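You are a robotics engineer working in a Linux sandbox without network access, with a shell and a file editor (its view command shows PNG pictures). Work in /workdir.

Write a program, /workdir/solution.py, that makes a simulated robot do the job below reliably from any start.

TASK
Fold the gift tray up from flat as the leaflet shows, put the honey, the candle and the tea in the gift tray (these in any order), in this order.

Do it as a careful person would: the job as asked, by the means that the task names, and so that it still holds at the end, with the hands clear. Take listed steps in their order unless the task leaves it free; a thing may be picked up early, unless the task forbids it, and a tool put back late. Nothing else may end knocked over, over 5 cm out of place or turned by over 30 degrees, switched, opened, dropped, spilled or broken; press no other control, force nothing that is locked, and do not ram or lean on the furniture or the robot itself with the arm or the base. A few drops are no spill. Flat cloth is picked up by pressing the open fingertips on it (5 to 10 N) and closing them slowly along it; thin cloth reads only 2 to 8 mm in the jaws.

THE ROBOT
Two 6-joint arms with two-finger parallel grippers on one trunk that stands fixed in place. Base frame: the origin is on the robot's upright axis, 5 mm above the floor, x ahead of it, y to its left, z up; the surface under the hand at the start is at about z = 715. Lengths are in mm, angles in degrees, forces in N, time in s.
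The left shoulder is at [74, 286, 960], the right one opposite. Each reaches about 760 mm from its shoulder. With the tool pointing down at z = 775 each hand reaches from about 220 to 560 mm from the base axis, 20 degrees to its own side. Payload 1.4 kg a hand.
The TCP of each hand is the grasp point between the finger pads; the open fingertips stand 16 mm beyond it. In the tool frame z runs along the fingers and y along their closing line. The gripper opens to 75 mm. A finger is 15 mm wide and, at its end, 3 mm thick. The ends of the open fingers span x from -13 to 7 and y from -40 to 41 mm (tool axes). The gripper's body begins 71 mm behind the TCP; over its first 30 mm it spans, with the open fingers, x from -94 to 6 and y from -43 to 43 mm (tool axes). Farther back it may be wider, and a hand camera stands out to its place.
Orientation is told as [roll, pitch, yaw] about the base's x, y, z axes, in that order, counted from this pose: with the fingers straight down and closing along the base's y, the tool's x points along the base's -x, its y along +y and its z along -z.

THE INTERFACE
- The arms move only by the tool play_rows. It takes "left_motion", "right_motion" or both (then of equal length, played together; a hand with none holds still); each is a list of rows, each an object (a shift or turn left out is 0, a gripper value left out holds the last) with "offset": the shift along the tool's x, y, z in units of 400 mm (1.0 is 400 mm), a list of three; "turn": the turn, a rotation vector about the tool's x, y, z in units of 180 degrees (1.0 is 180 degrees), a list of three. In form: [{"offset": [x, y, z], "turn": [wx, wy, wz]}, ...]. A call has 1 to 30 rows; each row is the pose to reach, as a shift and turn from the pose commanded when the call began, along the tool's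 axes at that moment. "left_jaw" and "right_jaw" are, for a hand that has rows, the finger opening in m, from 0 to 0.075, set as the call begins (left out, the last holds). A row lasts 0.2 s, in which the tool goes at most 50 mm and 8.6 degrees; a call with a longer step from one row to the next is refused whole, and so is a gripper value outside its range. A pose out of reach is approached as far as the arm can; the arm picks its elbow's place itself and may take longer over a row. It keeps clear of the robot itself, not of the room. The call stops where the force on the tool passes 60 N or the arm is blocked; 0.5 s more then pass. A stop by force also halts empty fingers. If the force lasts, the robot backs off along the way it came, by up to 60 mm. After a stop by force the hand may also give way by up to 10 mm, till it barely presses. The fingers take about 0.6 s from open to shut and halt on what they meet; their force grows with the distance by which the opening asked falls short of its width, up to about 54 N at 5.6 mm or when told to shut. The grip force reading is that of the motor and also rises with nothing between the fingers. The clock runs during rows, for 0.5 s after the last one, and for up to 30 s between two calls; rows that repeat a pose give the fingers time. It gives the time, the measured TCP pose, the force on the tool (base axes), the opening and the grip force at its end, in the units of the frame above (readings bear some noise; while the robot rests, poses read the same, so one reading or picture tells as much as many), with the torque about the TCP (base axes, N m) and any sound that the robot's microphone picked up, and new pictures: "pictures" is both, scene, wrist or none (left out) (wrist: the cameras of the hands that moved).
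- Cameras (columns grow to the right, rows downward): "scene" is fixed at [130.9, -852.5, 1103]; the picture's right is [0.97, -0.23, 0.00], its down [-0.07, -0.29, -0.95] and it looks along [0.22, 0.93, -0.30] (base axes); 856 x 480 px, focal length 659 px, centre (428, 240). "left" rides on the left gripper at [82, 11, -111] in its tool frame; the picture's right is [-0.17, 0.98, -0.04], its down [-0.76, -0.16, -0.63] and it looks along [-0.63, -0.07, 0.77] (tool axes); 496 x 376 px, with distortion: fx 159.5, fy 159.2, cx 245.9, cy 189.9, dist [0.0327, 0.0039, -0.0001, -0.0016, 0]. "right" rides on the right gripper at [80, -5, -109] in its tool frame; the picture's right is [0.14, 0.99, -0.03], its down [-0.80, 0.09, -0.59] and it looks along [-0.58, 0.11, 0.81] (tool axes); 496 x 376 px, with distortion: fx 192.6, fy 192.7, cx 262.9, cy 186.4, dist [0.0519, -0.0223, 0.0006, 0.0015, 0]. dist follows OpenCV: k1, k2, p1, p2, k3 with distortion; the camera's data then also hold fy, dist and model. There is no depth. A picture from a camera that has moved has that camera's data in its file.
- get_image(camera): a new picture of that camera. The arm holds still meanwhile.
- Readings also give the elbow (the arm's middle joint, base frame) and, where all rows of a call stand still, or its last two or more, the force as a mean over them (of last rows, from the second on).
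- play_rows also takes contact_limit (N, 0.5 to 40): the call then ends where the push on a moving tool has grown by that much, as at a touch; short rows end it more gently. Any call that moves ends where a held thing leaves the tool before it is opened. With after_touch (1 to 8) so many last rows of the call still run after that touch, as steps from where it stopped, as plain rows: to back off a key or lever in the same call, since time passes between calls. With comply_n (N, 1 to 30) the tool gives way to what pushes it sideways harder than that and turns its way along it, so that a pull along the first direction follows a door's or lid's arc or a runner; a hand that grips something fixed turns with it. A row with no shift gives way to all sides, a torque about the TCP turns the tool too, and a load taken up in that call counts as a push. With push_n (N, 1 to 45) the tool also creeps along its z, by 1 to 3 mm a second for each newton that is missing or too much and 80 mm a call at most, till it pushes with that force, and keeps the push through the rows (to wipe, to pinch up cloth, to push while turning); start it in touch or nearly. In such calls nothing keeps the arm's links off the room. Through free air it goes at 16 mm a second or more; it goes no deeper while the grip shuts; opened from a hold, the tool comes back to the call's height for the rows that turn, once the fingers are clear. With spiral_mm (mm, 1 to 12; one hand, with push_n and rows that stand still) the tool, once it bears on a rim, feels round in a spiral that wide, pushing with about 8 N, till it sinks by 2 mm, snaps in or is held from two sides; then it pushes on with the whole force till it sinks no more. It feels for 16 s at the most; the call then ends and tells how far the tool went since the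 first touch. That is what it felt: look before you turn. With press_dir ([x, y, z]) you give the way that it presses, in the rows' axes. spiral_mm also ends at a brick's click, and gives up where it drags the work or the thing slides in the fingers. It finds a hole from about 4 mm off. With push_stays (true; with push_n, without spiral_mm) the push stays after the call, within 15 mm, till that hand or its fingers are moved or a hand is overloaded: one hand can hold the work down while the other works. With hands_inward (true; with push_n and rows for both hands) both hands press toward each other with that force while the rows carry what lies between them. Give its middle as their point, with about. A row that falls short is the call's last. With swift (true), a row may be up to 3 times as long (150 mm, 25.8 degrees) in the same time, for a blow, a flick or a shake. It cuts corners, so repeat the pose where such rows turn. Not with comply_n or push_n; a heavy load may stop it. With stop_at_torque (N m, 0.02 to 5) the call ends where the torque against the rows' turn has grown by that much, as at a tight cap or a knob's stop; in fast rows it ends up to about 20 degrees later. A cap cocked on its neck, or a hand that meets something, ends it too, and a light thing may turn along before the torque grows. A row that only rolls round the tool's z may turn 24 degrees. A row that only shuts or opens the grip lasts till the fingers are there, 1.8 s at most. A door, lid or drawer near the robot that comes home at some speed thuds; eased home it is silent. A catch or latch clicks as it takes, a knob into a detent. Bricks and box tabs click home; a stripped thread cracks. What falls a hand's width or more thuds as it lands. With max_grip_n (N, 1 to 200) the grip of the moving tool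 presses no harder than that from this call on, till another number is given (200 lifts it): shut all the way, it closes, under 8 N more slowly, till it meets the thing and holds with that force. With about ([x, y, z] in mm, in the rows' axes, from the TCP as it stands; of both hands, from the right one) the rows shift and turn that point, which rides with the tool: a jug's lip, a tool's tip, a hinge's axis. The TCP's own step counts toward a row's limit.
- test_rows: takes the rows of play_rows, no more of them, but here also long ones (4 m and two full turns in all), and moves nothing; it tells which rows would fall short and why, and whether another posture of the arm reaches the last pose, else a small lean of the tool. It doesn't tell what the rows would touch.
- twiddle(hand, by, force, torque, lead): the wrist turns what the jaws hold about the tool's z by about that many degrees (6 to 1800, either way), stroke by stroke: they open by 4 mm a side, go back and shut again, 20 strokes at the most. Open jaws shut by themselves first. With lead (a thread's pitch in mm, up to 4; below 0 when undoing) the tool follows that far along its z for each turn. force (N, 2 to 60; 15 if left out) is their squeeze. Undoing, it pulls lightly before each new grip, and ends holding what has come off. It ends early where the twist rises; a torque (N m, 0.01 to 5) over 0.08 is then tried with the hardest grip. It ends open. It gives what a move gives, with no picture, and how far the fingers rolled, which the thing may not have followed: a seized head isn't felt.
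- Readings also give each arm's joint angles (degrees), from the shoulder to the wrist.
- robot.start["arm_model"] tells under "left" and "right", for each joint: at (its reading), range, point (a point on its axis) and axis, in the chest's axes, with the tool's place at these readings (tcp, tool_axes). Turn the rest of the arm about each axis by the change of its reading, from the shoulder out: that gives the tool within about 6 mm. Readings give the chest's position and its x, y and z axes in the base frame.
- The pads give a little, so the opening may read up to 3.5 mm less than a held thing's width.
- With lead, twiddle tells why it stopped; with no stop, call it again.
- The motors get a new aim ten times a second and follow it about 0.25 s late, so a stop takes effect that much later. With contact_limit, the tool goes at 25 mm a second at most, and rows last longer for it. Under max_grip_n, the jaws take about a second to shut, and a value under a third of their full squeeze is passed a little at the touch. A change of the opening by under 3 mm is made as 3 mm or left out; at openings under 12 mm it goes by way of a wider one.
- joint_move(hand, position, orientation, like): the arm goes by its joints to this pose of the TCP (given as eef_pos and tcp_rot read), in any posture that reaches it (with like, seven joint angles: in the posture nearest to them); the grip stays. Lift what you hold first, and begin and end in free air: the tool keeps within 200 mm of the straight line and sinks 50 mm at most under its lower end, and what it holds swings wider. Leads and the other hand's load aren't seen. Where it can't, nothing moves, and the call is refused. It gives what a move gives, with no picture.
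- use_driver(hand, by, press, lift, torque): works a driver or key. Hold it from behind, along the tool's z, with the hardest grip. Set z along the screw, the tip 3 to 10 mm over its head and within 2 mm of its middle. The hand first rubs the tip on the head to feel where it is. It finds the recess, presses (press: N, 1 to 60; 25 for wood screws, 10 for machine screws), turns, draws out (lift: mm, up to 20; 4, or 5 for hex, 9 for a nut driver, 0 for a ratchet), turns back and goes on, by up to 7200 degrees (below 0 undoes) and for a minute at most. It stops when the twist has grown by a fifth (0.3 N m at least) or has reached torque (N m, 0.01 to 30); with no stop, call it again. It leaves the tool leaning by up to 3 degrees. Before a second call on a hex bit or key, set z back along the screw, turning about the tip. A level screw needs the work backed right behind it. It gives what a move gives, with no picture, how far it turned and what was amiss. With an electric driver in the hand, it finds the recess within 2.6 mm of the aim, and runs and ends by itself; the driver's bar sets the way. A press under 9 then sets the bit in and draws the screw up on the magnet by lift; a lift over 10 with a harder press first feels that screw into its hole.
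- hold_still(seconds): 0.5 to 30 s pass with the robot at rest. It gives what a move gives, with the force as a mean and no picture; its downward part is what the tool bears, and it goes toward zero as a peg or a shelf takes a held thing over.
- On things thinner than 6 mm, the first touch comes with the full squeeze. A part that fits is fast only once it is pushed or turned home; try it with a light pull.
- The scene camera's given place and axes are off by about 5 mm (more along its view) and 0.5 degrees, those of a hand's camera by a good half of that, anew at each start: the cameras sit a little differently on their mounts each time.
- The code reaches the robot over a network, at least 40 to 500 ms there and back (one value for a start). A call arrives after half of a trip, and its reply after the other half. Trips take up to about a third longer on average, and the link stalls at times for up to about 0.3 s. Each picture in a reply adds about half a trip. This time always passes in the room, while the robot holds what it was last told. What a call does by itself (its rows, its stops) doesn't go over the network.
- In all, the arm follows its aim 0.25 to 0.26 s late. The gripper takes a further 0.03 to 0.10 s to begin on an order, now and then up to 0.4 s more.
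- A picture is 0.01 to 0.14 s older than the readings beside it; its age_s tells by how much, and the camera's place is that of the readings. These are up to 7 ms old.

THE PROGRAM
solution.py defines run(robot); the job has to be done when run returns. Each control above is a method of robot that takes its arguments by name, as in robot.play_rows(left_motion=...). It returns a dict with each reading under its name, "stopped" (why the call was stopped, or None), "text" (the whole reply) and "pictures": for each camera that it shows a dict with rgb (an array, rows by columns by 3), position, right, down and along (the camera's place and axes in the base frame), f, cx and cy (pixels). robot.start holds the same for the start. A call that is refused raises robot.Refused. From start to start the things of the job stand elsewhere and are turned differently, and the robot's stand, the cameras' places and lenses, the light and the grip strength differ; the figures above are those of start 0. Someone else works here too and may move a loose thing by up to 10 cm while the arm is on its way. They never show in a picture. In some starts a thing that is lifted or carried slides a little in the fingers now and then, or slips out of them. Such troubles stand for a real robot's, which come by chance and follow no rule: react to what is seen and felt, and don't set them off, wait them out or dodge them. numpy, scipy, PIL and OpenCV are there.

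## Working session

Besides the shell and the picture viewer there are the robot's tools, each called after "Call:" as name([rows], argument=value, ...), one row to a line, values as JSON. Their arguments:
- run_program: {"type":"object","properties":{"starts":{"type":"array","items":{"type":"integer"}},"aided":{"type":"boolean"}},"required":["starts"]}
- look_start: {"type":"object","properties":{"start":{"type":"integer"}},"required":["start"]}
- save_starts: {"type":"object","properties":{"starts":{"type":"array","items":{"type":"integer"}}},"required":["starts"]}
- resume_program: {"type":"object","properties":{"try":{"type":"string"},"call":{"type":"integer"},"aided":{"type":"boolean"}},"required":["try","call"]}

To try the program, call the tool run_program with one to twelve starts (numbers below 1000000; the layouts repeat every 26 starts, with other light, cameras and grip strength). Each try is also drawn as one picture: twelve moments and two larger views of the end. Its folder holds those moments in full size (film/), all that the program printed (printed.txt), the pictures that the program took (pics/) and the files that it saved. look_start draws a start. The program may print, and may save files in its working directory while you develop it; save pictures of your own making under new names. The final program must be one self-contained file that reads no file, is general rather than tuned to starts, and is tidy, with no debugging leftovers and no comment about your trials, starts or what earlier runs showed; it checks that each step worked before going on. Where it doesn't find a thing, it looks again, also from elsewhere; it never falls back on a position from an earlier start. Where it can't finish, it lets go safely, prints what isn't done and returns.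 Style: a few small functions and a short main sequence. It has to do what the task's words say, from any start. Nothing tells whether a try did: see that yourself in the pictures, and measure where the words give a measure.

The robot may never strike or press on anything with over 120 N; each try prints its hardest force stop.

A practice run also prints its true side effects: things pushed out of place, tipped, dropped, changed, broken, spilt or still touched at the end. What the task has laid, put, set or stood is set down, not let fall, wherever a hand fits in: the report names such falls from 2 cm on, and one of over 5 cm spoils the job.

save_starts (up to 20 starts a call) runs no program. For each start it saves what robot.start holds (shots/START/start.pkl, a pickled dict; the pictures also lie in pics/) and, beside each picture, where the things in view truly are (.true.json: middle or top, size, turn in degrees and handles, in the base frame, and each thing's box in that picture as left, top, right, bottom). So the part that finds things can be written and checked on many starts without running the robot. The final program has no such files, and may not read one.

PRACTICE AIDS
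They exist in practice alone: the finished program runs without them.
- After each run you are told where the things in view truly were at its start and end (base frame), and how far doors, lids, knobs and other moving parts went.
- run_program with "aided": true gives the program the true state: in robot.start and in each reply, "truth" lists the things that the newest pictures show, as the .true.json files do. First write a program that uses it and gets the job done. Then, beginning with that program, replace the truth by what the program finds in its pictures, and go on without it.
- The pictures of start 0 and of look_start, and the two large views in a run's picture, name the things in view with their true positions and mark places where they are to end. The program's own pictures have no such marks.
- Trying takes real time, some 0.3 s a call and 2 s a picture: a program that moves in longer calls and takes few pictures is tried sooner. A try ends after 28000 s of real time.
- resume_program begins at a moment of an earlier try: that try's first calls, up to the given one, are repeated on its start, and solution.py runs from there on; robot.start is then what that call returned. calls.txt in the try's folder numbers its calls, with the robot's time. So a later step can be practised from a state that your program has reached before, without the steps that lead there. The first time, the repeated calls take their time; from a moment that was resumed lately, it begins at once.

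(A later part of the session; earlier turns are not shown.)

Call:
run_program(starts=[28,29,30,31,32,33,34,35], aided=true)

```text
start 28: the program ran to its end; ended at 1092 s after 631 calls; force stops 0; side effects: none; picture: runs/099_start28/film.png
truly, at the start (base frame, mm): gift tray middle [343.0, -14.0, 728.0], turned -92.0 degrees; honey middle [445.0, 285.0, 755.0], turned 118.0 degrees; gift tray inside top [347.0, -14.0, 729.0], turned -92.0 degrees; candle middle [506.0, -313.0, 760.0], turned -24.0 degrees; tea middle [322.0, -303.0, 766.0], turned -93.0 degrees; gift tray left outer wall middle [347.0, 116.0, 728.0], turned to 0.0 degrees (shut 90.0, open 0.0); gift tray left wall top middle [347.0, 146.0, 728.0], turned to 0.0 degrees (shut 90.0, open 0.0); gift tray left front ear middle [255.0, 118.0, 728.0], turned to 0.0 degrees (shut 90.0, open 0.0); gift tray left inner wall middle [348.0, 175.0, 728.0], turned to 0.0 degrees (shut 90.0, open 0.0); gift tray left back ear middle [438.0, 113.0, 728.0], turned to 0.0 degrees (shut 90.0, open 0.0); gift tray front wall middle [250.0, -11.0, 728.0], turned to 0.0 degrees (shut 90.0, open 0.0); gift tray back wall middle [436.0, -17.0, 728.0], turned to 0.0 degrees (shut 90.0, open 0.0); gift tray right outer wall middle [339.0, -144.0, 728.0], turned to 0.0 degrees (shut 90.0, open 0.0); gift tray right front ear middle [248.0, -141.0, 728.0], turned to 0.0 degrees (shut 90.0, open 0.0); leaflet middle [624.0, 22.0, 846.0], turned -85.0 degrees; gift tray right back ear middle [431.0, -146.0, 728.0], turned to 0.0 degrees (shut 90.0, open 0.0)
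truly, at the end (base frame, mm): gift tray middle [367.0, -7.0, 728.0], turned -88.0 degrees; honey middle [339.0, 47.0, 758.0], turned -178.0 degrees; gift tray inside top [371.0, -7.0, 729.0], turned -88.0 degrees; candle middle [345.0, -61.0, 763.0], turned 124.0 degrees; tea middle [384.0, -10.0, 769.0], turned 138.0 degrees; gift tray left wall top middle [363.0, 93.0, 781.0], turned to 88.2 degrees (shut 90.0, open 0.0); gift tray right wall top middle [371.0, -107.0, 781.0], turned to 91.1 degrees (shut 90.0, open 0.0); gift tray right front ear middle [334.0, -108.0, 753.0], turned to 89.6 degrees (shut 90.0, open 0.0); gift tray left front ear middle [326.0, 92.0, 753.0], turned to 89.6 degrees (shut 90.0, open 0.0); gift tray left outer wall middle [363.0, 97.0, 754.0], turned to 89.5 degrees (shut 90.0, open 0.0); gift tray right outer wall middle [371.0, -110.0, 754.0], turned to 89.5 degrees (shut 90.0, open 0.0); gift tray left inner wall middle [363.0, 89.0, 755.0], turned to 91.0 degrees (shut 90.0, open 0.0); gift tray right inner wall middle [371.0, -103.0, 755.0], turned to 88.1 degrees (shut 90.0, open 0.0); gift tray front wall middle [300.0, -10.0, 754.0], turned to 89.4 degrees (shut 90.0, open 0.0); gift tray back wall middle [434.0, -4.0, 754.0], turned to 89.4 degrees (shut 90.0, open 0.0)
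truly, parts that move: gift tray left outer wall turns from 90 (shut) to 0 (open) degrees: 0 at the start, 0 to 90.5 on the way, 89.5 at the end; gift tray left wall top turns from 90 (shut) to 0 (open) degrees: 0 at the start, 0 to 99.5 on the way, 88.2 at the end; gift tray left front ear turns from 90 (shut) to 0 (open) degrees: 0 at the start, -66.8 to 151.3 on the way, 89.6 at the end; gift tray left inner wall turns from 90 (shut) to 0 (open) degrees: 0 at the start, 0 to 119.6 on the way, 91 at the end; gift tray left back ear turns from 90 (shut) to 0 (open) degrees: 0 at the start, -60.1 to 149.5 on the way, 89.6 at the end; gift tray front wall turns from 90 (shut) to 0 (open) degrees: 0 at the start, 0 to 157.3 on the way, 89.4 at the end; gift tray back wall turns from 90 (shut) to 0 (open) degrees: 0 at the start, 0 to 155.2 on the way, 89.4 at the end; gift tray right outer wall turns from 90 (shut) to 0 (open) degrees: 0 at the start, 0 to 90.5 on the way, 89.5 at the end
Done: the tray is folded and the honey, the candle and the tea stand in it.
END calls 631 time 1092.0 cpu 73

start 29: the program ran to its end; ended at 1168 s after 713 calls; force stops 1, the hardest at 60 N; side effects: none; picture: runs/099_start29/film.png
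truly, at the start (base frame, mm): gift tray middle [402.0, 82.0, 723.0], turned -91.0 degrees; honey middle [306.0, 379.0, 752.0], turned 153.0 degrees; gift tray inside top [406.0, 81.0, 724.0], turned -91.0 degrees; candle middle [257.0, -237.0, 755.0], turned 4.0 degrees; tea middle [458.0, -184.0, 761.0], turned -30.0 degrees; gift tray right front ear middle [309.0, -47.0, 723.0], turned to 0.0 degrees (shut 90.0, open 0.0); gift tray right wall top middle [400.0, -78.0, 723.0], turned to 0.0 degrees (shut 90.0, open 0.0); gift tray right outer wall middle [401.0, -48.0, 723.0], turned to 0.0 degrees (shut 90.0, open 0.0); gift tray right inner wall middle [400.0, -108.0, 723.0], turned to 0.0 degrees (shut 90.0, open 0.0); gift tray front wall middle [309.0, 83.0, 723.0], turned to 0.0 degrees (shut 90.0, open 0.0); gift tray left front ear middle [312.0, 212.0, 723.0], turned to 0.0 degrees (shut 90.0, open 0.0); gift tray right back ear middle [492.0, -49.0, 723.0], turned to 0.0 degrees (shut 90.0, open 0.0); gift tray left outer wall middle [404.0, 212.0, 723.0], turned to 0.0 degrees (shut 90.0, open 0.0); gift tray left wall top middle [405.0, 241.0, 723.0], turned to 0.0 degrees (shut 90.0, open 0.0); gift tray left inner wall middle [405.0, 271.0, 723.0], turned to 0.0 degrees (shut 90.0, open 0.0); gift tray back wall middle [495.0, 80.0, 723.0], turned to 0.0 degrees (shut 90.0, open 0.0)
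truly, at the end (base frame, mm): gift tray middle [371.0, 82.0, 723.0], turned -92.0 degrees; honey middle [346.0, 137.0, 755.0], turned -172.0 degrees; gift tray inside top [375.0, 82.0, 724.0], turned -92.0 degrees; candle middle [342.0, 29.0, 758.0], turned -18.0 degrees; tea middle [390.0, 79.0, 764.0], turned -61.0 degrees; gift tray left wall top middle [375.0, 182.0, 776.0], turned to 90.7 degrees (shut 90.0, open 0.0); gift tray left outer wall middle [375.0, 186.0, 749.0], turned to 89.5 degrees (shut 90.0, open 0.0); gift tray left inner wall middle [375.0, 178.0, 749.0], turned to 88.5 degrees (shut 90.0, open 0.0); gift tray front wall middle [305.0, 84.0, 749.0], turned to 89.1 degrees (shut 90.0, open 0.0); gift tray back wall middle [438.0, 80.0, 749.0], turned to 89.4 degrees (shut 90.0, open 0.0); gift tray right wall top middle [368.0, -18.0, 776.0], turned to 90.0 degrees (shut 90.0, open 0.0); gift tray right outer wall middle [368.0, -21.0, 749.0], turned to 89.5 degrees (shut 90.0, open 0.0); gift tray right inner wall middle [368.0, -14.0, 750.0], turned to 89.3 degrees (shut 90.0, open 0.0)
truly, parts that move: gift tray right front ear turns from 90 (shut) to 0 (open) degrees: 0 at the start, -54.1 to 151.5 on the way, 89.6 at the end; gift tray right wall top turns from 90 (shut) to 0 (open) degrees: 0 at the start, 0 to 99.9 on the way, 90 at the end; gift tray right outer wall turns from 90 (shut) to 0 (open) degrees: 0 at the start, 0 to 90.6 on the way, 89.5 at the end; gift tray right inner wall turns from 90 (shut) to 0 (open) degrees: 0 at the start, -0.2 to 112.4 on the way, 89.3 at the end; gift tray front wall turns from 90 (shut) to 0 (open) degrees: 0 at the start, 0 to 153.3 on the way, 89.1 at the end; gift tray left front ear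 turns from 90 (shut) to 0 (open) degrees: 0 at the start, -54.1 to 158.1 on the way, 89.6 at the end; gift tray right back ear turns from 90 (shut) to 0 (open) degrees: 0 at the start, -66.4 to 152 on the way, 89.6 at the end; gift tray left outer wall turns from 90 (shut) to 0 (open) degrees: 0 at the start, 0 to 90.6 on the way, 89.5 at the end
Trying again to fold the front wall: stopped in row 2 (left hand): the force on the tool passed its limit at 60 N (the readings are from after the sto
Trying again to put all three items in the tray: stopped in row 7 (right hand): the held thing left the tool; the commanded pose is now the measured o
Done: the tray is folded and the honey, the candle and the tea stand in it.
END calls 713 time 1168.3 cpu 71

start 30: the program ran to its end; ended at 1192 s after 674 calls; force stops 0; side effects: none; picture: runs/099_start30/film.png
truly, at the start (base frame, mm): gift tray middle [386.0, 106.0, 720.0], turned -104.0 degrees; honey middle [508.0, 396.0, 747.0], turned -128.0 degrees; gift tray inside top [390.0, 105.0, 721.0], turned -104.0 degrees; candle middle [419.0, -276.0, 755.0], turned 114.0 degrees; tea middle [304.0, -288.0, 757.0], turned -163.0 degrees; gift tray right inner wall middle [342.0, -78.0, 720.0], turned to 0.0 degrees (shut 90.0, open 0.0); gift tray right wall top middle [348.0, -50.0, 720.0], turned to 0.0 degrees (shut 90.0, open 0.0); gift tray right outer wall middle [355.0, -21.0, 720.0], turned to 0.0 degrees (shut 90.0, open 0.0); gift tray right front ear middle [266.0, 1.0, 720.0], turned to 0.0 degrees (shut 90.0, open 0.0); gift tray right back ear middle [445.0, -42.0, 720.0], turned to 0.0 degrees (shut 90.0, open 0.0); gift tray front wall middle [295.0, 127.0, 720.0],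 turned to 0.0 degrees (shut 90.0, open 0.0); gift tray left front ear middle [327.0, 253.0, 720.0], turned to 0.0 degrees (shut 90.0, open 0.0); gift tray back wall middle [476.0, 84.0, 720.0], turned to 0.0 degrees (shut 90.0, open 0.0); gift tray left outer wall middle [416.0, 232.0, 720.0], turned to 0.0 degrees (shut 90.0, open 0.0); gift tray left wall top middle [423.0, 261.0, 720.0], turned to 0.0 degrees (shut 90.0, open 0.0); gift tray left inner wall middle [430.0, 290.0, 720.0], turned to 0.0 degrees (shut 90.0, open 0.0)
truly, at the end (base frame, mm): gift tray middle [385.0, 71.0, 720.0], turned -92.0 degrees; honey middle [363.0, 124.0, 750.0], turned 21.0 degrees; gift tray inside top [389.0, 71.0, 721.0], turned -92.0 degrees; candle middle [352.0, 11.0, 758.0], turned 155.0 degrees; tea middle [405.0, 70.0, 760.0], turned 134.0 degrees; gift tray left wall top middle [389.0, 171.0, 773.0], turned to 90.6 degrees (shut 90.0, open 0.0); gift tray left front ear middle [352.0, 173.0, 745.0], turned to 89.6 degrees (shut 90.0, open 0.0); gift tray left outer wall middle [389.0, 174.0, 747.0], turned to 89.5 degrees (shut 90.0, open 0.0); gift tray left inner wall middle [389.0, 167.0, 747.0], turned to 88.6 degrees (shut 90.0, open 0.0); gift tray front wall middle [318.0, 74.0, 747.0], turned to 89.4 degrees (shut 90.0, open 0.0); gift tray right wall top middle [381.0, -29.0, 773.0], turned to 89.9 degrees (shut 90.0, open 0.0); gift tray right front ear middle [344.0, -28.0, 745.0], turned to 89.6 degrees (shut 90.0, open 0.0); gift tray right outer wall middle [381.0, -33.0, 747.0], turned to 89.5 degrees (shut 90.0, open 0.0); gift tray back wall middle [452.0, 68.0, 747.0], turned to 89.4 degrees (shut 90.0, open 0.0); gift tray right inner wall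 middle [381.0, -25.0, 747.0], turned to 89.3 degrees (shut 90.0, open 0.0)
truly, parts that move: gift tray right inner wall turns from 90 (shut) to 0 (open) degrees: 0 at the start, 0 to 110.3 on the way, 89.3 at the end; gift tray right wall top turns from 90 (shut) to 0 (open) degrees: 0 at the start, 0 to 99.9 on the way, 89.9 at the end; gift tray right outer wall turns from 90 (shut) to 0 (open) degrees: 0 at the start, 0 to 90.5 on the way, 89.5 at the end; gift tray right front ear turns from 90 (shut) to 0 (open) degrees: 0 at the start, -55.8 to 153.5 on the way, 89.6 at the end; gift tray right back ear turns from 90 (shut) to 0 (open) degrees: 0 at the start, -42 to 151.1 on the way, 89.6 at the end; gift tray front wall turns from 90 (shut) to 0 (open) degrees: 0 at the start, 0 to 153.9 on the way, 89.4 at the end; gift tray left front ear turns from 90 (shut) to 0 (open) degrees: 0 at the start, -55.8 to 151.7 on the way, 89.6 at the end; gift tray back wall turns from 90 (shut) to 0 (open) degrees: 0 at the start, 0 to 150.2 on the way, 89.4 at the end
Trying again to put all three items in the tray: stopped in row 11 (left hand): the held thing left the tool; the commanded pose is now the measured o
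Done: the tray is folded and the honey, the candle and the tea stand in it.
END calls 674 time 1191.5 cpu 72

start 31: the program ran to its end; ended at 1294 s after 705 calls; force stops 0; side effects: none; picture: runs/099_start31/film.png
truly, at the start (base frame, mm): gift tray middle [425.0, 81.0, 730.0], turned -99.0 degrees; honey middle [263.0, 358.0, 758.0], turned -105.0 degrees; gift tray inside top [428.0, 81.0, 732.0], turned -99.0 degrees; candle middle [543.0, -199.0, 765.0], turned 66.0 degrees; tea middle [596.0, -87.0, 766.0], turned -72.0 degrees; gift tray front wall middle [332.0, 95.0, 730.0], turned to 0.0 degrees (shut 90.0, open 0.0); gift tray left front ear middle [353.0, 223.0, 730.0], turned to 0.0 degrees (shut 90.0, open 0.0); gift tray left outer wall middle [444.0, 210.0, 730.0], turned to 0.0 degrees (shut 90.0, open 0.0); gift tray left wall top middle [449.0, 239.0, 730.0], turned to 0.0 degrees (shut 90.0, open 0.0); gift tray right front ear middle [314.0, -33.0, 730.0], turned to 0.0 degrees (shut 90.0, open 0.0); gift tray left inner wall middle [453.0, 268.0, 730.0], turned to 0.0 degrees (shut 90.0, open 0.0); gift tray right outer wall middle [405.0, -47.0, 730.0], turned to 0.0 degrees (shut 90.0, open 0.0); gift tray back wall middle [517.0, 67.0, 730.0], turned to 0.0 degrees (shut 90.0, open 0.0); gift tray left back ear middle [535.0, 195.0, 730.0], turned to 0.0 degrees (shut 90.0, open 0.0); gift tray right wall top middle [400.0, -77.0, 730.0], turned to 0.0 degrees (shut 90.0, open 0.0); gift tray right inner wall middle [396.0, -106.0, 730.0], turned to 0.0 degrees (shut 90.0, open 0.0)
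truly, at the end (base frame, mm): gift tray middle [390.0, 38.0, 730.0], turned -92.0 degrees; honey middle [365.0, 95.0, 761.0], turned 137.0 degrees; gift tray inside top [394.0, 38.0, 732.0], turned -92.0 degrees; candle middle [410.0, 34.0, 768.0], turned 84.0 degrees; tea middle [361.0, -15.0, 769.0], turned -47.0 degrees; gift tray left wall top middle [393.0, 138.0, 783.0], turned to 89.7 degrees (shut 90.0, open 0.0); gift tray left front ear middle [356.0, 139.0, 756.0], turned to 89.6 degrees (shut 90.0, open 0.0); gift tray left outer wall middle [393.0, 141.0, 757.0], turned to 89.5 degrees (shut 90.0, open 0.0); gift tray left inner wall middle [393.0, 134.0, 757.0], turned to 89.5 degrees (shut 90.0, open 0.0); gift tray right wall top middle [386.0, -62.0, 783.0], turned to 90.6 degrees (shut 90.0, open 0.0); gift tray right front ear middle [349.0, -61.0, 756.0], turned to 89.6 degrees (shut 90.0, open 0.0); gift tray right outer wall middle [386.0, -66.0, 757.0], turned to 89.5 degrees (shut 90.0, open 0.0); gift tray right inner wall middle [386.0, -58.0, 757.0], turned to 88.7 degrees (shut 90.0, open 0.0); gift tray front wall middle [323.0, 40.0, 757.0], turned to 89.4 degrees (shut 90.0, open 0.0); gift tray back wall middle [456.0, 35.0, 757.0], turned to 89.4 degrees (shut 90.0, open 0.0); leaflet middle [670.0, 218.0, 848.0], turned -84.0 degrees
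truly, parts that move: gift tray front wall turns from 90 (shut) to 0 (open) degrees: 0 at the start, 0 to 147.7 on the way, 89.4 at the end; gift tray left front ear turns from 90 (shut) to 0 (open) degrees: 0 at the start, -25.7 to 153.8 on the way, 89.6 at the end; gift tray left outer wall turns from 90 (shut) to 0 (open) degrees: 0 at the start, 0 to 90.6 on the way, 89.5 at the end; gift tray left wall top turns from 90 (shut) to 0 (open) degrees: 0 at the start, 0 to 99.3 on the way, 89.7 at the end; gift tray right front ear turns from 90 (shut) to 0 (open) degrees: 0 at the start, -31.7 to 153.1 on the way, 89.6 at the end; gift tray left inner wall turns from 90 (shut) to 0 (open) degrees: 0 at the start, -0.1 to 115.2 on the way, 89.5 at the end; gift tray right outer wall turns from 90 (shut) to 0 (open) degrees: 0 at the start, 0 to 90.5 on the way, 89.5 at the end; gift tray back wall turns from 90 (shut) to 0 (open) degrees: 0 at the start, 0 to 146.7 on the way, 89.4 at the end
Done: the tray is folded and the honey, the candle and the tea stand in it.
END calls 705 time 1293.7 cpu 78

start 32: the program ran to its end; ended at 1538 s after 752 calls; force stops 2, the hardest at 62 N; side effects: none; picture: runs/099_start32/film.png
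truly, at the start (base frame, mm): gift tray middle [446.0, 70.0, 720.0], turned -91.0 degrees; honey middle [424.0, 406.0, 748.0], turned -130.0 degrees; gift tray inside top [450.0, 70.0, 722.0], turned -91.0 degrees; candle middle [554.0, -163.0, 751.0], turned 62.0 degrees; tea middle [404.0, -247.0, 758.0], turned -100.0 degrees; gift tray left front ear middle [356.0, 200.0, 720.0], turned to 0.0 degrees (shut 90.0, open 0.0); gift tray left outer wall middle [448.0, 200.0, 720.0], turned to 0.0 degrees (shut 90.0, open 0.0); gift tray left wall top middle [448.0, 230.0, 720.0], turned to 0.0 degrees (shut 90.0, open 0.0); gift tray left inner wall middle [448.0, 259.0, 720.0], turned to 0.0 degrees (shut 90.0, open 0.0); gift tray front wall middle [353.0, 71.0, 720.0], turned to 0.0 degrees (shut 90.0, open 0.0); gift tray left back ear middle [539.0, 198.0, 720.0], turned to 0.0 degrees (shut 90.0, open 0.0); gift tray back wall middle [539.0, 69.0, 720.0], turned to 0.0 degrees (shut 90.0, open 0.0); gift tray right front ear middle [352.0, -58.0, 720.0], turned to 0.0 degrees (shut 90.0, open 0.0); gift tray right outer wall middle [444.0, -60.0, 720.0], turned to 0.0 degrees (shut 90.0, open 0.0); gift tray right wall top middle [444.0, -90.0, 720.0], turned to 0.0 degrees (shut 90.0, open 0.0); gift tray right back ear middle [536.0, -61.0, 720.0], turned to 0.0 degrees (shut 90.0, open 0.0)
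truly, at the end (base frame, mm): gift tray middle [402.0, 9.0, 720.0], turned -89.0 degrees; honey middle [379.0, -45.0, 751.0], turned -126.0 degrees; gift tray inside top [406.0, 9.0, 722.0], turned -89.0 degrees; candle middle [376.0, 59.0, 754.0], turned -101.0 degrees; tea middle [431.0, 4.0, 761.0], turned -44.0 degrees; gift tray left wall top middle [401.0, 109.0, 773.0], turned to 90.4 degrees (shut 90.0, open 0.0); gift tray left outer wall middle [400.0, 112.0, 747.0], turned to 89.5 degrees (shut 90.0, open 0.0); gift tray right wall top middle [404.0, -92.0, 774.0], turned to 78.6 degrees (shut 90.0, open 0.0); gift tray left inner wall middle [401.0, 105.0, 747.0], turned to 88.8 degrees (shut 90.0, open 0.0); gift tray right outer wall middle [404.0, -95.0, 747.0], turned to 89.6 degrees (shut 90.0, open 0.0); gift tray right inner wall middle [404.0, -88.0, 749.0], turned to 100.5 degrees (shut 90.0, open 0.0); gift tray front wall middle [336.0, 7.0, 747.0], turned to 89.6 degrees (shut 90.0, open 0.0); gift tray back wall middle [469.0, 10.0, 747.0], turned to 89.4 degrees (shut 90.0, open 0.0)
truly, parts that move: gift tray left front ear turns from 90 (shut) to 0 (open) degrees: 0 at the start, -57.2 to 150.9 on the way, 89.6 at the end; gift tray left outer wall turns from 90 (shut) to 0 (open) degrees: 0 at the start, 0 to 90.5 on the way, 89.5 at the end; gift tray left wall top turns from 90 (shut) to 0 (open) degrees: 0 at the start, 0 to 99.6 on the way, 90.4 at the end; gift tray left inner wall turns from 90 (shut) to 0 (open) degrees: 0 at the start, -1.2 to 119.7 on the way, 88.8 at the end; gift tray front wall turns from 90 (shut) to 0 (open) degrees: 0 at the start, 0 to 154.3 on the way, 89.6 at the end; gift tray left back ear turns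 from 90 (shut) to 0 (open) degrees: 0 at the start, -39.7 to 151.2 on the way, 89.6 at the end; gift tray back wall turns from 90 (shut) to 0 (open) degrees: 0 at the start, 0 to 149.6 on the way, 89.4 at the end; gift tray right front ear turns from 90 (shut) to 0 (open) degrees: 0 at the start, -57.2 to 156 on the way, 89.6 at the end
Trying again to close both ends: stopped in row 3 (left hand): the force on the tool passed its limit at 60 N (the readings are from after the stop);
Trying again to close both ends: stopped in row 2 (left hand): the force on the tool passed its limit at 62 N (the readings are from after the stop);
Done: the tray is folded and the honey, the candle and the tea stand in it.
END calls 752 time 1538.1 cpu 91

start 33: the program ran to its end; ended at 1219 s after 676 calls; force stops 0; side effects: none; picture: runs/099_start33/film.png
truly, at the start (base frame, mm): gift tray middle [457.0, 69.0, 728.0], turned -84.0 degrees; honey middle [421.0, 461.0, 755.0], turned -155.0 degrees; gift tray inside top [461.0, 70.0, 729.0], turned -84.0 degrees; candle middle [599.0, -89.0, 759.0], turned -139.0 degrees; tea middle [526.0, -249.0, 763.0], turned 121.0 degrees; gift tray left front ear middle [353.0, 189.0, 728.0], turned to 0.0 degrees (shut 90.0, open 0.0); gift tray left wall top middle [442.0, 228.0, 728.0], turned to 0.0 degrees (shut 90.0, open 0.0); gift tray left outer wall middle [445.0, 199.0, 728.0], turned to 0.0 degrees (shut 90.0, open 0.0); gift tray left inner wall middle [439.0, 258.0, 728.0], turned to 0.0 degrees (shut 90.0, open 0.0); gift tray front wall middle [365.0, 60.0, 728.0], turned to 0.0 degrees (shut 90.0, open 0.0); gift tray left back ear middle [536.0, 207.0, 728.0], turned to 0.0 degrees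 (shut 90.0, open 0.0); gift tray back wall middle [550.0, 78.0, 728.0], turned to 0.0 degrees (shut 90.0, open 0.0); gift tray right front ear middle [379.0, -69.0, 728.0], turned to 0.0 degrees (shut 90.0, open 0.0); gift tray right outer wall middle [470.0, -60.0, 728.0], turned to 0.0 degrees (shut 90.0, open 0.0); leaflet middle [701.0, 144.0, 846.0], turned -76.0 degrees; gift tray right wall top middle [473.0, -90.0, 728.0], turned to 0.0 degrees (shut 90.0, open 0.0)
truly, at the end (base frame, mm): gift tray middle [413.0, 96.0, 728.0], turned -74.0 degrees; honey middle [406.0, 42.0, 758.0], turned 178.0 degrees; gift tray inside top [417.0, 98.0, 729.0], turned -74.0 degrees; candle middle [374.0, 144.0, 762.0], turned -106.0 degrees; tea middle [437.0, 108.0, 766.0], turned -119.0 degrees; gift tray left wall top middle [386.0, 193.0, 780.0], turned to 92.3 degrees (shut 90.0, open 0.0); gift tray left front ear middle [350.0, 182.0, 753.0], turned to 89.6 degrees (shut 90.0, open 0.0); gift tray left outer wall middle [385.0, 196.0, 754.0], turned to 89.5 degrees (shut 90.0, open 0.0); gift tray left inner wall middle [387.0, 189.0, 754.0], turned to 86.9 degrees (shut 90.0, open 0.0); gift tray front wall middle [349.0, 78.0, 754.0], turned to 89.4 degrees (shut 90.0, open 0.0); gift tray back wall middle [478.0, 115.0, 754.0], turned to 89.4 degrees (shut 90.0, open 0.0); gift tray right front ear middle [406.0, -10.0, 753.0], turned to 89.6 degrees (shut 90.0, open 0.0); gift tray right wall top middle [441.0, 0.0, 781.0], turned to 88.6 degrees (shut 90.0, open 0.0); gift tray right inner wall middle [440.0, 4.0, 755.0], turned to 90.6 degrees (shut 90.0, open 0.0); gift tray right outer wall middle [442.0, -3.0, 754.0], turned to 89.5 degrees (shut 90.0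, open 0.0)
truly, parts that move: gift tray left front ear turns from 90 (shut) to 0 (open) degrees: 0 at the start, -51.3 to 153.6 on the way, 89.6 at the end; gift tray left wall top turns from 90 (shut) to 0 (open) degrees: 0 at the start, 0 to 99.9 on the way, 92.3 at the end; gift tray left outer wall turns from 90 (shut) to 0 (open) degrees: 0 at the start, 0 to 90.5 on the way, 89.5 at the end; gift tray left inner wall turns from 90 (shut) to 0 (open) degrees: 0 at the start, -1.4 to 119.8 on the way, 86.9 at the end; gift tray front wall turns from 90 (shut) to 0 (open) degrees: 0 at the start, 0 to 152.5 on the way, 89.4 at the end; gift tray left back ear turns from 90 (shut) to 0 (open) degrees: 0 at the start, -59.5 to 149.4 on the way, 89.6 at the end; gift tray back wall turns from 90 (shut) to 0 (open) degrees: 0 at the start, 0 to 155 on the way, 89.4 at the end; gift tray right front ear turns from 90 (shut) to 0 (open) degrees: 0 at the start, -48.3 to 152.7 on the way, 89.6 at the end
Done: the tray is folded and the honey, the candle and the tea stand in it.
END calls 676 time 1218.6 cpu 87

start 34: the program ran to its end; ended at 1224 s after 693 calls; force stops 0; side effects: none; picture: runs/099_start34/film.png
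truly, at the start (base frame, mm): gift tray middle [349.0, 48.0, 730.0], turned -75.0 degrees; honey middle [212.0, 399.0, 757.0], turned 148.0 degrees; gift tray inside top [353.0, 49.0, 732.0], turned -75.0 degrees; candle middle [439.0, -204.0, 765.0], turned 155.0 degrees; tea middle [292.0, -273.0, 767.0], turned -142.0 degrees; gift tray right front ear middle [294.0, -100.0, 730.0], turned to 0.0 degrees (shut 90.0, open 0.0); gift tray right outer wall middle [382.0, -77.0, 730.0], turned to 0.0 degrees (shut 90.0, open 0.0); gift tray right wall top middle [390.0, -106.0, 730.0], turned to 0.0 degrees (shut 90.0, open 0.0); gift tray right inner wall middle [398.0, -134.0, 730.0], turned to 0.0 degrees (shut 90.0, open 0.0); gift tray front wall middle [259.0, 24.0, 730.0], turned to 0.0 degrees (shut 90.0, open 0.0); gift tray right back ear middle [471.0, -53.0, 730.0], turned to 0.0 degrees (shut 90.0, open 0.0); gift tray left outer wall middle [315.0, 174.0, 730.0], turned to 0.0 degrees (shut 90.0, open 0.0); gift tray left front ear middle [226.0, 150.0, 730.0], turned to 0.0 degrees (shut 90.0, open 0.0); gift tray left wall top middle [307.0, 203.0, 730.0], turned to 0.0 degrees (shut 90.0, open 0.0); gift tray left inner wall middle [300.0, 231.0, 730.0], turned to 0.0 degrees (shut 90.0, open 0.0); gift tray left back ear middle [404.0, 197.0, 730.0], turned to 0.0 degrees (shut 90.0, open 0.0)
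truly, at the end (base frame, mm): gift tray middle [373.0, 59.0, 730.0], turned -88.0 degrees; honey middle [350.0, 109.0, 760.0], turned 124.0 degrees; gift tray inside top [377.0, 59.0, 732.0], turned -88.0 degrees; candle middle [350.0, 0.0, 768.0], turned 73.0 degrees; tea middle [395.0, 55.0, 770.0], turned 138.0 degrees; gift tray left wall top middle [369.0, 159.0, 783.0], turned to 90.9 degrees (shut 90.0, open 0.0); gift tray left front ear middle [332.0, 158.0, 756.0], turned to 89.6 degrees (shut 90.0, open 0.0); gift tray left outer wall middle [369.0, 163.0, 757.0], turned to 89.5 degrees (shut 90.0, open 0.0); gift tray left inner wall middle [369.0, 156.0, 757.0], turned to 88.3 degrees (shut 90.0, open 0.0); gift tray left back ear middle [406.0, 161.0, 756.0], turned to 89.6 degrees (shut 90.0, open 0.0); leaflet middle [545.0, 268.0, 849.0], turned -63.0 degrees; gift tray right wall top middle [376.0, -41.0, 783.0], turned to 91.4 degrees (shut 90.0, open 0.0); gift tray right front ear middle [339.0, -42.0, 756.0], turned to 89.6 degrees (shut 90.0, open 0.0); gift tray front wall middle [306.0, 57.0, 757.0], turned to 89.7 degrees (shut 90.0, open 0.0); gift tray right outer wall middle [377.0, -44.0, 757.0], turned to 89.5 degrees (shut 90.0, open 0.0); gift tray right inner wall middle [376.0, -37.0, 757.0], turned to 87.8 degrees (shut 90.0, open 0.0)
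truly, parts that move: gift tray right front ear turns from 90 (shut) to 0 (open) degrees: 0 at the start, -39.8 to 154.2 on the way, 89.6 at the end; gift tray right outer wall turns from 90 (shut) to 0 (open) degrees: 0 at the start, 0 to 90.6 on the way, 89.5 at the end; gift tray right wall top turns from 90 (shut) to 0 (open) degrees: 0 at the start, 0 to 99.8 on the way, 91.4 at the end; gift tray right inner wall turns from 90 (shut) to 0 (open) degrees: 0 at the start, 0 to 110.8 on the way, 87.8 at the end; gift tray front wall turns from 90 (shut) to 0 (open) degrees: 0 at the start, 0 to 149.5 on the way, 89.7 at the end; gift tray right back ear turns from 90 (shut) to 0 (open) degrees: 0 at the start, -59.1 to 153.1 on the way, 89.6 at the end; gift tray left outer wall turns from 90 (shut) to 0 (open) degrees: 0 at the start, -7.3 to 90.5 on the way, 89.5 at the end; gift tray left front ear turns from 90 (shut) to 0 (open) degrees: 0 at the start, -39.8 to 153.4 on the way, 89.6 at the end
Done: the tray is folded and the honey, the candle and the tea stand in it.
END calls 693 time 1223.6 cpu 108

start 35: the program ran to its end; ended at 1250 s after 688 calls; force stops 0; side effects: none; picture: runs/099_start35/film.png
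truly, at the start (base frame, mm): gift tray middle [353.0, 17.0, 718.0], turned -99.0 degrees; honey middle [322.0, 348.0, 748.0], turned -45.0 degrees; gift tray inside top [357.0, 16.0, 719.0], turned -99.0 degrees; candle middle [386.0, -283.0, 753.0], turned -118.0 degrees; tea middle [491.0, -239.0, 755.0], turned 45.0 degrees; gift tray right inner wall middle [324.0, -170.0, 718.0], turned to 0.0 degrees (shut 90.0, open 0.0); gift tray right wall top middle [328.0, -141.0, 718.0], turned to 0.0 degrees (shut 90.0, open 0.0); gift tray right outer wall middle [333.0, -112.0, 718.0], turned to 0.0 degrees (shut 90.0, open 0.0); gift tray right back ear middle [424.0, -125.0, 718.0], turned to 0.0 degrees (shut 90.0, open 0.0); gift tray left front ear middle [283.0, 159.0, 718.0], turned to 0.0 degrees (shut 90.0, open 0.0); gift tray left outer wall middle [373.0, 145.0, 718.0], turned to 0.0 degrees (shut 90.0, open 0.0); gift tray right front ear middle [242.0, -97.0, 718.0], turned to 0.0 degrees (shut 90.0, open 0.0); gift tray left wall top middle [378.0, 175.0, 718.0], turned to 0.0 degrees (shut 90.0, open 0.0); gift tray left inner wall middle [383.0, 204.0, 718.0], turned to 0.0 degrees (shut 90.0, open 0.0); gift tray front wall middle [261.0, 31.0, 718.0], turned to 0.0 degrees (shut 90.0, open 0.0); gift tray left back ear middle [464.0, 131.0, 718.0], turned to 0.0 degrees (shut 90.0, open 0.0)
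truly, at the end (base frame, mm): gift tray middle [386.0, 20.0, 718.0], turned -92.0 degrees; honey middle [351.0, -35.0, 751.0], turned -22.0 degrees; gift tray inside top [390.0, 20.0, 719.0], turned -92.0 degrees; candle middle [358.0, 73.0, 756.0], turned 77.0 degrees; tea middle [405.0, 18.0, 758.0], turned -62.0 degrees; gift tray left wall top middle [390.0, 120.0, 771.0], turned to 90.3 degrees (shut 90.0, open 0.0); gift tray left outer wall middle [391.0, 123.0, 745.0], turned to 89.5 degrees (shut 90.0, open 0.0); gift tray left inner wall middle [390.0, 116.0, 745.0], turned to 88.9 degrees (shut 90.0, open 0.0); gift tray right wall top middle [382.0, -80.0, 771.0], turned to 90.2 degrees (shut 90.0, open 0.0); gift tray right outer wall middle [382.0, -84.0, 745.0], turned to 89.5 degrees (shut 90.0, open 0.0); gift tray right inner wall middle [383.0, -76.0, 745.0], turned to 89.0 degrees (shut 90.0, open 0.0); gift tray front wall middle [320.0, 23.0, 745.0], turned to 89.4 degrees (shut 90.0, open 0.0); gift tray back wall middle [453.0, 17.0, 745.0], turned to 89.4 degrees (shut 90.0, open 0.0)
truly, parts that move: gift tray right inner wall turns from 90 (shut) to 0 (open) degrees: 0 at the start, -0.3 to 119.7 on the way, 89 at the end; gift tray right wall top turns from 90 (shut) to 0 (open) degrees: 0 at the start, 0 to 100 on the way, 90.2 at the end; gift tray right outer wall turns from 90 (shut) to 0 (open) degrees: 0 at the start, 0 to 90.5 on the way, 89.5 at the end; gift tray right back ear turns from 90 (shut) to 0 (open) degrees: 0 at the start, -48.7 to 159.8 on the way, 89.6 at the end; gift tray left front ear turns from 90 (shut) to 0 (open) degrees: 0 at the start, -60.3 to 153.3 on the way, 89.6 at the end; gift tray left outer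 wall turns from 90 (shut) to 0 (open) degrees: 0 at the start, 0 to 90.5 on the way, 89.5 at the end; gift tray right front ear turns from 90 (shut) to 0 (open) degrees: 0 at the start, -60.3 to 152.5 on the way, 89.6 at the end; gift tray left wall top turns from 90 (shut) to 0 (open) degrees: 0 at the start, 0 to 99.8 on the way, 90.3 at the end
Done: the tray is folded and the honey, the candle and the tea stand in it.
END calls 688 time 1249.8 cpu 75
```

```bash
cd /workdir && cat lg.sh le.sh ls.sh; sh ls.sh 099.32 | tail -32 | cut -c1-220
```

```text
# usage: lg.sh run from to  (prints log lines between call numbers, dropping unchanged angles)
python3 - "$@" <<'P'
import sys,glob,re
f=sorted(glob.glob('/workdir/runs/%s*/log.txt'%sys.argv[1].replace('.','_start')))[0]; a,b=int(sys.argv[2]),int(sys.argv[3]); last={}; n=0
for l in open(f):
    if 'stops so far' in l or not (l.startswith(('#','   .','Try','Done','Not','END','cal','err','   honey','   candle','   tea')) or 'Error' in l): continue
    l=l.rstrip().replace('np.int64','').replace('np.float64','').replace('array',''); m=re.match(r'\s*[.#](\d+)',l)
    if m: n=int(m.group(1))
    if l.startswith('   .'):
        def r(m):
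            k,v=m.groups(); same=last.get(k)==v; last[k]=v; return '' if same else m.group(0)
        l=re.sub(r' ([A-Z]+)=([-,\d]+)',r,l)
    elif ' track ' in l: l=re.sub(r' [A-Z]+=-?\d+[+-][0-3]\b','',l)
    if a<=n<=b: print(re.sub(r' +',' ',l).replace('[ ','[')[:190])
P
sh lg.sh "$@" | grep -E "[LR][OTI]=|PLAN|TEXT|BAD|Trying|Done|END" | grep -v track | sed -E 's/ g [0-9.]+//; s/ \([-0-9,]+\)//; s/ w ([0-9]+)\.[0-9]/ w\1/; s/ err / /; s/_stroke//g; s/ [lr] \[/ [/' | cut -c1-130
sh lg.sh "$@" | grep -v "^ \." | grep -v STEP | awk '/PLAN/{print; n=0; next} / track /{ if ($0 ~ /[A-Z]=/) print; next} {print}' | sed -E 's/ tilt0//; s/_stroke//g; s/np.float64//; s/array//' | cut -c1-140Traceback (most recent call last):
  File "<stdin>", line 2, in <module>
IndexError: list index out of range
```

```bash
cd /workdir && sh ls.sh 099.32 380 700 | cut -c1-200
```

```text
#383 TEXT stopped in row 2 (left hand): the held thing left the tool; the commanded pose is now the measured one
#391 TEXT heard: click, click
#402 track (396,48,1) d[2.1 0.1 3.5] 0.1 BW=88+4 LFE=89-7 LBE=89-6 LO=89+11 LT=90-16 LI=88+20
#412 t875 PLAN 1.0 l hold [] + 0.7 r nudge ['right outer', 0, -90, 0, 8]
#437 track (394,52,2) d[1.2 -2.9 0.4] -0.7 RT=36-36 RI=0+33
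#437 t924 PLAN 1.0 l grip ['front wall', 0, -90, 0]
#442 track (394,52,2) d[4. -1.3 1.7] -0.4 RO=0+6 RT=36-36 RI=0+33
#453 track (408,89,-11) d[1.9 1.9 1.1] 0.6 RT=36-36 RI=0+33
#453 t970 PLAN 0.9 l hold [] + 0.7 r end ['right outer', -90, 0, 42]
#455 track (408,89,-11) d[1.2 2.3 1.9] 1.2 RT=36-36 RI=0+33
#466 track (407,90,-10) d[-0.1 0.9 1.2] -0.8 RO=0+4 RT=36-36 RI=0+35
#485 TEXT stopped in row 3 (left hand): the force on the tool passed its limit at 60 N (the readings are from after the stop); the commanded
Trying again to close both ends: stopped in row 3 (left hand): the force on the tool passed its limit at 60 N (the readings are from after t
#499 track (404,83,-12) d[0.3 2.3 0.3] 0.5 RT=56-28 RI=58+32
#499 t1055 PLAN 0.9 l hold [] + 1.0 r end ['right outer', -90, 0, 35]
#502 track (404,83,-12) d[0.7 -0.9 0.9] 0.7 RT=56-29 RI=58+32
#512 track (405,83,-12) d[0.6 4.3 -0.3] 0.2 RT=56-28 RI=58+32
#543 TEXT stopped in row 2 (left hand): the force on the tool passed its limit at 62 N (the readings are from after the stop); the commanded
Trying again to close both ends: stopped in row 2 (left hand): the force on the tool passed its limit at 62 N (the readings are from after t
#557 track (406,83,-9) d[0.9 1.7 -0.3] 0.5 BW=88+4 RI=84+6
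#557 t1165 PLAN 0.9 l hold [] + 1.0 r end ['right outer', -90, 0, 28]
#560 track (406,83,-9) d[0.5 -0.6 0.8] 1.0 RI=84+6
#569 track (406,83,-9) d[0.2 2.7 0.4] 0.4 RI=84+6
#593 TEXT heard: click, click
#604 track (407,88,-6) d[0.2 -2. 0.7] 0.5 RFE=89-5 RO=89+11 RT=78+11 RI=100-100
#604 t1252 PLAN 1.0 l grip ['front wall', 0, -90, 0]
#609 track (407,87,-6) d[1.7 0. 0.6] -0.0 RT=78+11 RI=100-10
#622 track (402,9,1) d[6.6 -1.1 0.3] -2.2 RT=78+11 RI=100-10
#622 t1294 PLAN 1.0 l seat ['left outer', 0, 0]
#624 track (402,9,1) d[1.5 -2.7 1.2] -0.2 RT=78+11 RI=100-10
#635 track (402,9,1) d[3. -0.8 1.6] 0.1 RT=78+11 RI=100-10
#635 t1315 PLAN 1.0 r seat ['right outer', 0, 0]
#638 track (402,9,1) d[0.1 0.9 1.6] 0.8 RT=78+11 RI=100-10
#649 track (402,9,1) d[1.2 0.4 2.4] 0.8 RT=78+11 RI=100-10
#651 refit True honey (424,406,-130) d[138.4 -572.4 2.5] size[0. 0. 6.] r-1.9 yaw0
#654 refit True honey (424,406,-130) d[138.4 -573. 2.5] size[0. 0. 6.] r-1.9 yaw0
#672 track (402,9,1) d[1.6 1.9 1.2] 1.1 RT=78+11 RI=100-10
#682 track (402,9,1) d[1.9 -1.7 1.1] -0.0 RT=78+11 RI=100-10
#683 refit True honey (424,406,-130) d[-47.2 -348.7 6.7] size[0. 0. 6.] r-1.9 yaw0
#686 refit True candle (376,59,-101) d[41.5 345.1 -2.9] size[0. 0. 0.2] r1.1 yaw0
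#689 refit True candle (376,59,-101) d[42.2 344.9 -2.9] size[0. 0. 0.2] r1.1 yaw0
```

```bash
cd /workdir && sh lg.sh 099.32 412 650 | grep -v "^#.* track" | sed -E 's/ g [0-9.]+//; s/ err / /' | cut -c1-140 | awk 'NR<28 || (NR>52)' | grep -E "=|PLAN|TEXT"
```

```text
#412 t875 PLAN 1.0 l hold_stroke [] + 0.7 r nudge_stroke ['right outer', 0, -90, 0, 8]
 .434 r [3 -160 62] [3 7 -12] F [4 0 0] w 0.0 (394,52,2) RBE=89 RT=72 RI=12
 .435 r [1 -167 100] [1 2 1] F [0 -1 -1] w 0.0 (394,52,2) RT=36
#437 t924 PLAN 1.0 l grip_stroke ['front wall', 0, -90, 0]
 .472 r [-4 -190 25] [-4 -4 -3] F [0 0 1] w 0.0 (407,90,-10) RT=42 RI=2
 .473 r [0 -165 13] [0 -2 0] F [-2 -5 2] w 0.0 (407,90,-10) RO=3 RT=55 RI=4
 .474 r [0 -163 20] [0 -7 -9] F [1 -4 -3] w 0.0 (407,90,-10) RO=9 RT=53 RI=3
 .475 r [-2 -160 34] [-2 -15 -10] F [0 -3 -3] w 14.9 (406,91,-11) RO=28 RT=52 RI=2
 .476 r [-4 -165 40] [-4 -17 -14] F [-1 -2 -4] w 44.6 (406,92,-11) RO=42 RT=45
 .477 r [-3 -144 56] [-3 -11 -10] F [0 -2 -3] w 44.6 (406,92,-11) RFE=87 RO=61
 .478 r [-2 -125 62] [-2 -10 -7] F [-2 -4 0] w 44.6 (406,92,-11) RFE=88 RO=76
 .479 r [-2 -106 60] [-2 -6 -3] F [-3 -4 2] w 44.6 (406,92,-11) RFE=90 RBE=90 RO=90 RT=49
 .480 r [-2 -101 51] [-2 -10 2] F [-3 -6 3] w 44.6 (406,92,-11) RT=73 RI=6
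 .481 r [-1 -88 41] [-1 1 5] F [-3 -4 3] w 44.6 (406,92,-11) RT=95 RI=8
 .482 r [1 -82 32] [1 6 10] F [-2 -4 5] w 41.8 (406,92,-11) RT=100 RI=20
 .483 r [3 -90 23] [3 2 10] F [0 0 7] w 28.1 (405,92,-11) RT=99 RI=45
 .484 r [6 -91 15] [6 4 -2] F [-2 -5 0] w 39.4 (405,92,-11) RFE=89 RBE=89 RI=53
#485 TEXT stopped in row 3 (left hand): the force on the tool passed its limit at 60 N (the readings are from after the stop); the commanded
 .485 r [5 -99 19] [0 0 0] F [-2 -3 0] w 21.8 (404,93,-11) RFE=90 RBE=91 RT=69 RI=104
 .487 r [6 -99 19] [1 0 1] F [1 2 0] w 63.6 (405,89,-11) RFE=89 RBE=89 RO=84 RT=66 RI=70
 .489 r [17 -88 106] [11 11 -4] F [1 0 -1] w 63.6 (405,86,-11) RBE=88 RO=51 RT=56 RI=58
 .492 l [37 51 18] [18 -4 13] F [-1 0 2] w 62.6 (403,83,-11) BW=84 RFE=86
 .494 l [38 53 109] [1 2 -1] F [-1 -1 -2] w 63.6 (404,83,-12) BW=87
#499 t1055 PLAN 0.9 l hold_stroke [] + 1.0 r end_stroke ['right outer', -90, 0, 35]
 .519 r [2 -152 9] [2 2 2] F [-1 -2 2] w 0.0 (405,83,-12) BW=88
 .522 r [-1 -136 32] [-1 -2 -3] F [-1 -1 -1] w 54.5 (404,83,-12) RFE=89 RO=82
 .523 r [0 -116 57] [0 1 1] F [1 0 -2] w 54.7 (404,83,-12) RFE=86 RBE=89 RO=51
 .524 r [-1 -96 57] [-1 -3 -2] F [0 -3 -2] w 47.5 (404,83,-12) RFE=89 RO=81
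 .525 r [-1 -92 50] [-1 -5 -2] F [-2 -4 3] w 43.7 (404,83,-12) RO=85
 .526 r [-1 -94 44] [-1 -6 -2] F [-2 -4 1] w 40.8 (404,83,-12) RO=81
 .527 r [-1 -91 37] [-1 -2 0] F [-3 -4 1] w 45.8 (404,83,-12) RFE=88 RO=79 RT=62 RI=61
 .528 r [0 -91 24] [0 -2 2] F [-3 -5 2] w 42.0 (404,83,-12) RFE=89 RO=85 RT=70 RI=69
 .529 r [2 -97 16] [2 -5 3] F [0 0 4] w 25.9 (404,83,-12) RBE=90 RO=89 RT=78 RI=80
 .530 r [4 -98 14] [4 -3 -3] F [-1 -4 2] w 41.8 (404,83,-12) BW=87 RBE=89 RO=87 RT=17 RI=126
 .531 r [5 -99 15] [5 -2 -2] F [2 3 -2] w 41.8 (404,83,-12) RT=16 RI=127
 .532 r [3 -96 17] [4 2 2] F [4 4 0] w 41.5 (404,83,-12) RO=86 RT=8
 .533 r [4 -92 19] [4 7 5] F [2 4 1] w 41.5 (404,83,-12) RO=84 RT=1
 .534 r [1 -94 16] [1 8 1] F [-1 -1 7] w 41.0 (404,83,-12) BW=88 RO=86 RT=5 RI=130
 .535 r [1 -98 9] [1 6 -7] F [-1 -1 8] w 33.8 (404,83,-12) RFE=90 RBE=90 RO=90 RT=9 RI=140
 .536 r [7 -95 12] [7 11 -5] F [-3 -9 9] w 33.8 (406,84,-11) RFE=91 RBE=91 RT=12 RI=139
 .538 r [-2 -103 7] [-2 0 -9] F [4 9 -4] w 29.3 (399,80,-13) RFE=90 RBE=90 RT=10 RI=141
 .539 r [-2 -109 6] [-2 -10 -8] F [3 3 -4] w 8.9 (398,79,-13) RBE=89 RT=58 RI=121
 .540 r [2 -107 11] [2 -5 -3] F [-3 -8 4] w 10.8 (403,81,-11) z3 tilt2 RBE=90 RT=64 RI=115
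 .541 r [6 -102 10] [6 2 -6] F [-4 -14 9] w 14.4 (406,86,-10) RT=65 RI=114
 .542 r [6 -103 16] [6 2 0] F [4 1 -3] w 13.4 (406,86,-10) z5 tilt3 RT=62 RI=117
#543 TEXT stopped in row 2 (left hand): the force on the tool passed its limit at 62 N (the readings are from after the stop); the commanded
 .543 r [8 -98 20] [0 0 0] F [-2 -4 -1] w 27.6 (406,85,-9) RFE=89 RT=50 RI=111
 .545 r [8 -99 22] [0 0 1] F [0 0 0] w 63.6 (406,84,-9) RBE=88 RO=82 RT=38 RI=93
 .547 r [8 -100 108] [0 -2 -2] F [0 0 -1] w 63.6 (406,83,-9) RFE=86 RT=32 RI=84
 .552 l [15 53 109] [1 2 -1] F [0 0 -2] w 0.0 (406,83,-9) RO=52
#557 t1165 PLAN 0.9 l hold_stroke [] + 1.0 r end_stroke ['right outer', -90, 0, 28]
 .579 r [-3 -137 31] [-3 -3 -5] F [1 0 -2] w 55.0 (405,83,-9) RFE=88 RO=80 RI=83
 .580 r [0 -117 56] [0 0 -1] F [2 -1 -4] w 55.0 (405,83,-9) RFE=86 RBE=89 RO=52
 .581 r [-1 -97 56] [-1 -5 -3] F [-1 -2 -1] w 48.0 (405,83,-9) RFE=88 RO=77
 .582 r [-1 -90 50] [-1 -3 -2] F [-2 -5 2] w 43.9 (405,83,-9) RFE=89 RO=85
 .583 r [-2 -93 44] [-2 -5 -3] F [-2 -4 1] w 41.0 (405,83,-9) RFE=88 RO=79
 .584 r [-1 -92 38] [-1 -3 1] F [-2 -5 2] w 46.1 (405,83,-9) RO=77 RT=36 RI=88
 .585 r [0 -90 22] [0 -2 1] F [-2 -5 1] w 42.2 (405,83,-9) RFE=89 RO=84 RT=41 RI=97
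 .586 r [1 -96 15] [1 -4 2] F [0 -1 2] w 27.8 (405,83,-9) RO=88 RT=47 RI=109
 .587 r [5 -96 9] [5 -1 -8] F [-3 -7 1] w 39.4 (405,83,-9) RFE=90 RBE=90 RO=90 RT=43 RI=107
 .588 r [5 -99 11] [5 -2 -6] F [5 5 -2] w 34.3 (405,83,-9) RT=14 RI=138
 .589 r [0 -105 7] [0 -8 -8] F [0 -2 0] w 13.4 (404,83,-9) RT=56 RI=122
 .590 r [2 -104 8] [2 -4 -7] F [3 5 0] w 8.6 (404,83,-9) RFE=89 RBE=89 RT=58 RI=121
 .591 r [4 -102 11] [4 0 -4] F [-2 -6 4] w 10.6 (406,83,-8) RFE=90 RBE=90 RT=64 RI=115
 .592 r [6 -101 6] [6 3 -10] F [-2 -10 7] w 16.1 (408,86,-7) RT=79 RI=101
#593 TEXT heard: click, click
 .594 r [8 -100 15] [8 5 -2] F [3 -3 -2] w 16.6 (408,88,-7) z3 tilt2 RT=77 RI=102
 .595 r [0 -103 15] [0 -1 -1] F [4 5 -2] w 27.6 (405,89,-7) BW=89 RFE=89 RBE=89 RO=89 RT=74 RI=104
 .596 r [-1 -99 13] [-1 1 -1] F [2 4 0] w 8.9 (405,88,-7) RT=72 RI=107
 .597 r [-1 -99 12] [-1 3 -2] F [-4 -9 5] w 10.8 (407,87,-6) RFE=90 RBE=90 RO=90 RT=75 RI=105
 .598 r [1 -99 13] [1 5 -3] F [-2 -8 10] w 14.6 (407,87,-6) RT=81 RI=99
 .599 r [1 -101 15] [1 3 -1] F [0 -3 -2] w 14.4 (407,87,-6) RT=80
 .600 r [-1 -105 12] [-1 -2 -4] F [3 3 -2] w 28.3 (407,88,-6) RFE=89 RBE=89 RO=89 RT=78 RI=100
#604 t1252 PLAN 1.0 l grip_stroke ['front wall', 0, -90, 0]
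 .605 r [-55 -441 210] [0 -1 -1] F [2 0 0] w 0.0 (407,88,-6) H=-14,320,0,0 C=170,-234,-1,0 T=29,-332,-1,0
 .610 l [-68 2 101] [-1 2 0] F [-2 0 0] w 45.1 (407,87,-6) H=-18,319,0,0 C=171,-233,-1,0 T=30,-332,-1,0
#622 t1294 PLAN 1.0 l seat_stroke ['left outer', 0, 0]
 .623 l [1 98 115] [1 1 -2] F [3 -2 -1] w 0.0 (402,9,1) H=7,398,0,0 C=149,-168,0,0 T=1,-255,0,0
 .625 l [0 98 114] [0 1 -3] F [4 -3 0] w 0.0 (402,9,1) H=26,399,-1,0 C=148,-171,-1,0 T=-3,-253,-1,0
#635 t1315 PLAN 1.0 r seat_stroke ['right outer', 0, 0]
 .636 l [-90 338 209] [-1 1 -1] F [3 0 1] w 0.0 (402,9,1) H=27,397,-1,0 C=146,-174,-2,0 T=-6,-255,-2,0
 .639 r [1 -97 116] [1 1 -2] F [3 2 0] w 0.0 (402,9,1) H=35,395,-1,0 C=146,-178,-2,0 T=-6,-257,-2,0
 .646 r [2 -93 57] [2 5 1] F [0 0 18] w 0.0 (402,9,1) RT=79
 .647 r [0 -98 60] [0 -1 2] F [-1 0 -2] w 0.0 (402,9,1) RT=78
 .650 r [145 -180 109] [-3 -2 -2] F [-7 -2 0] w 74.9 (402,9,1) H=33,396,-2,0 C=145,-177,-2,0 T=-7,-256,-2,0
```

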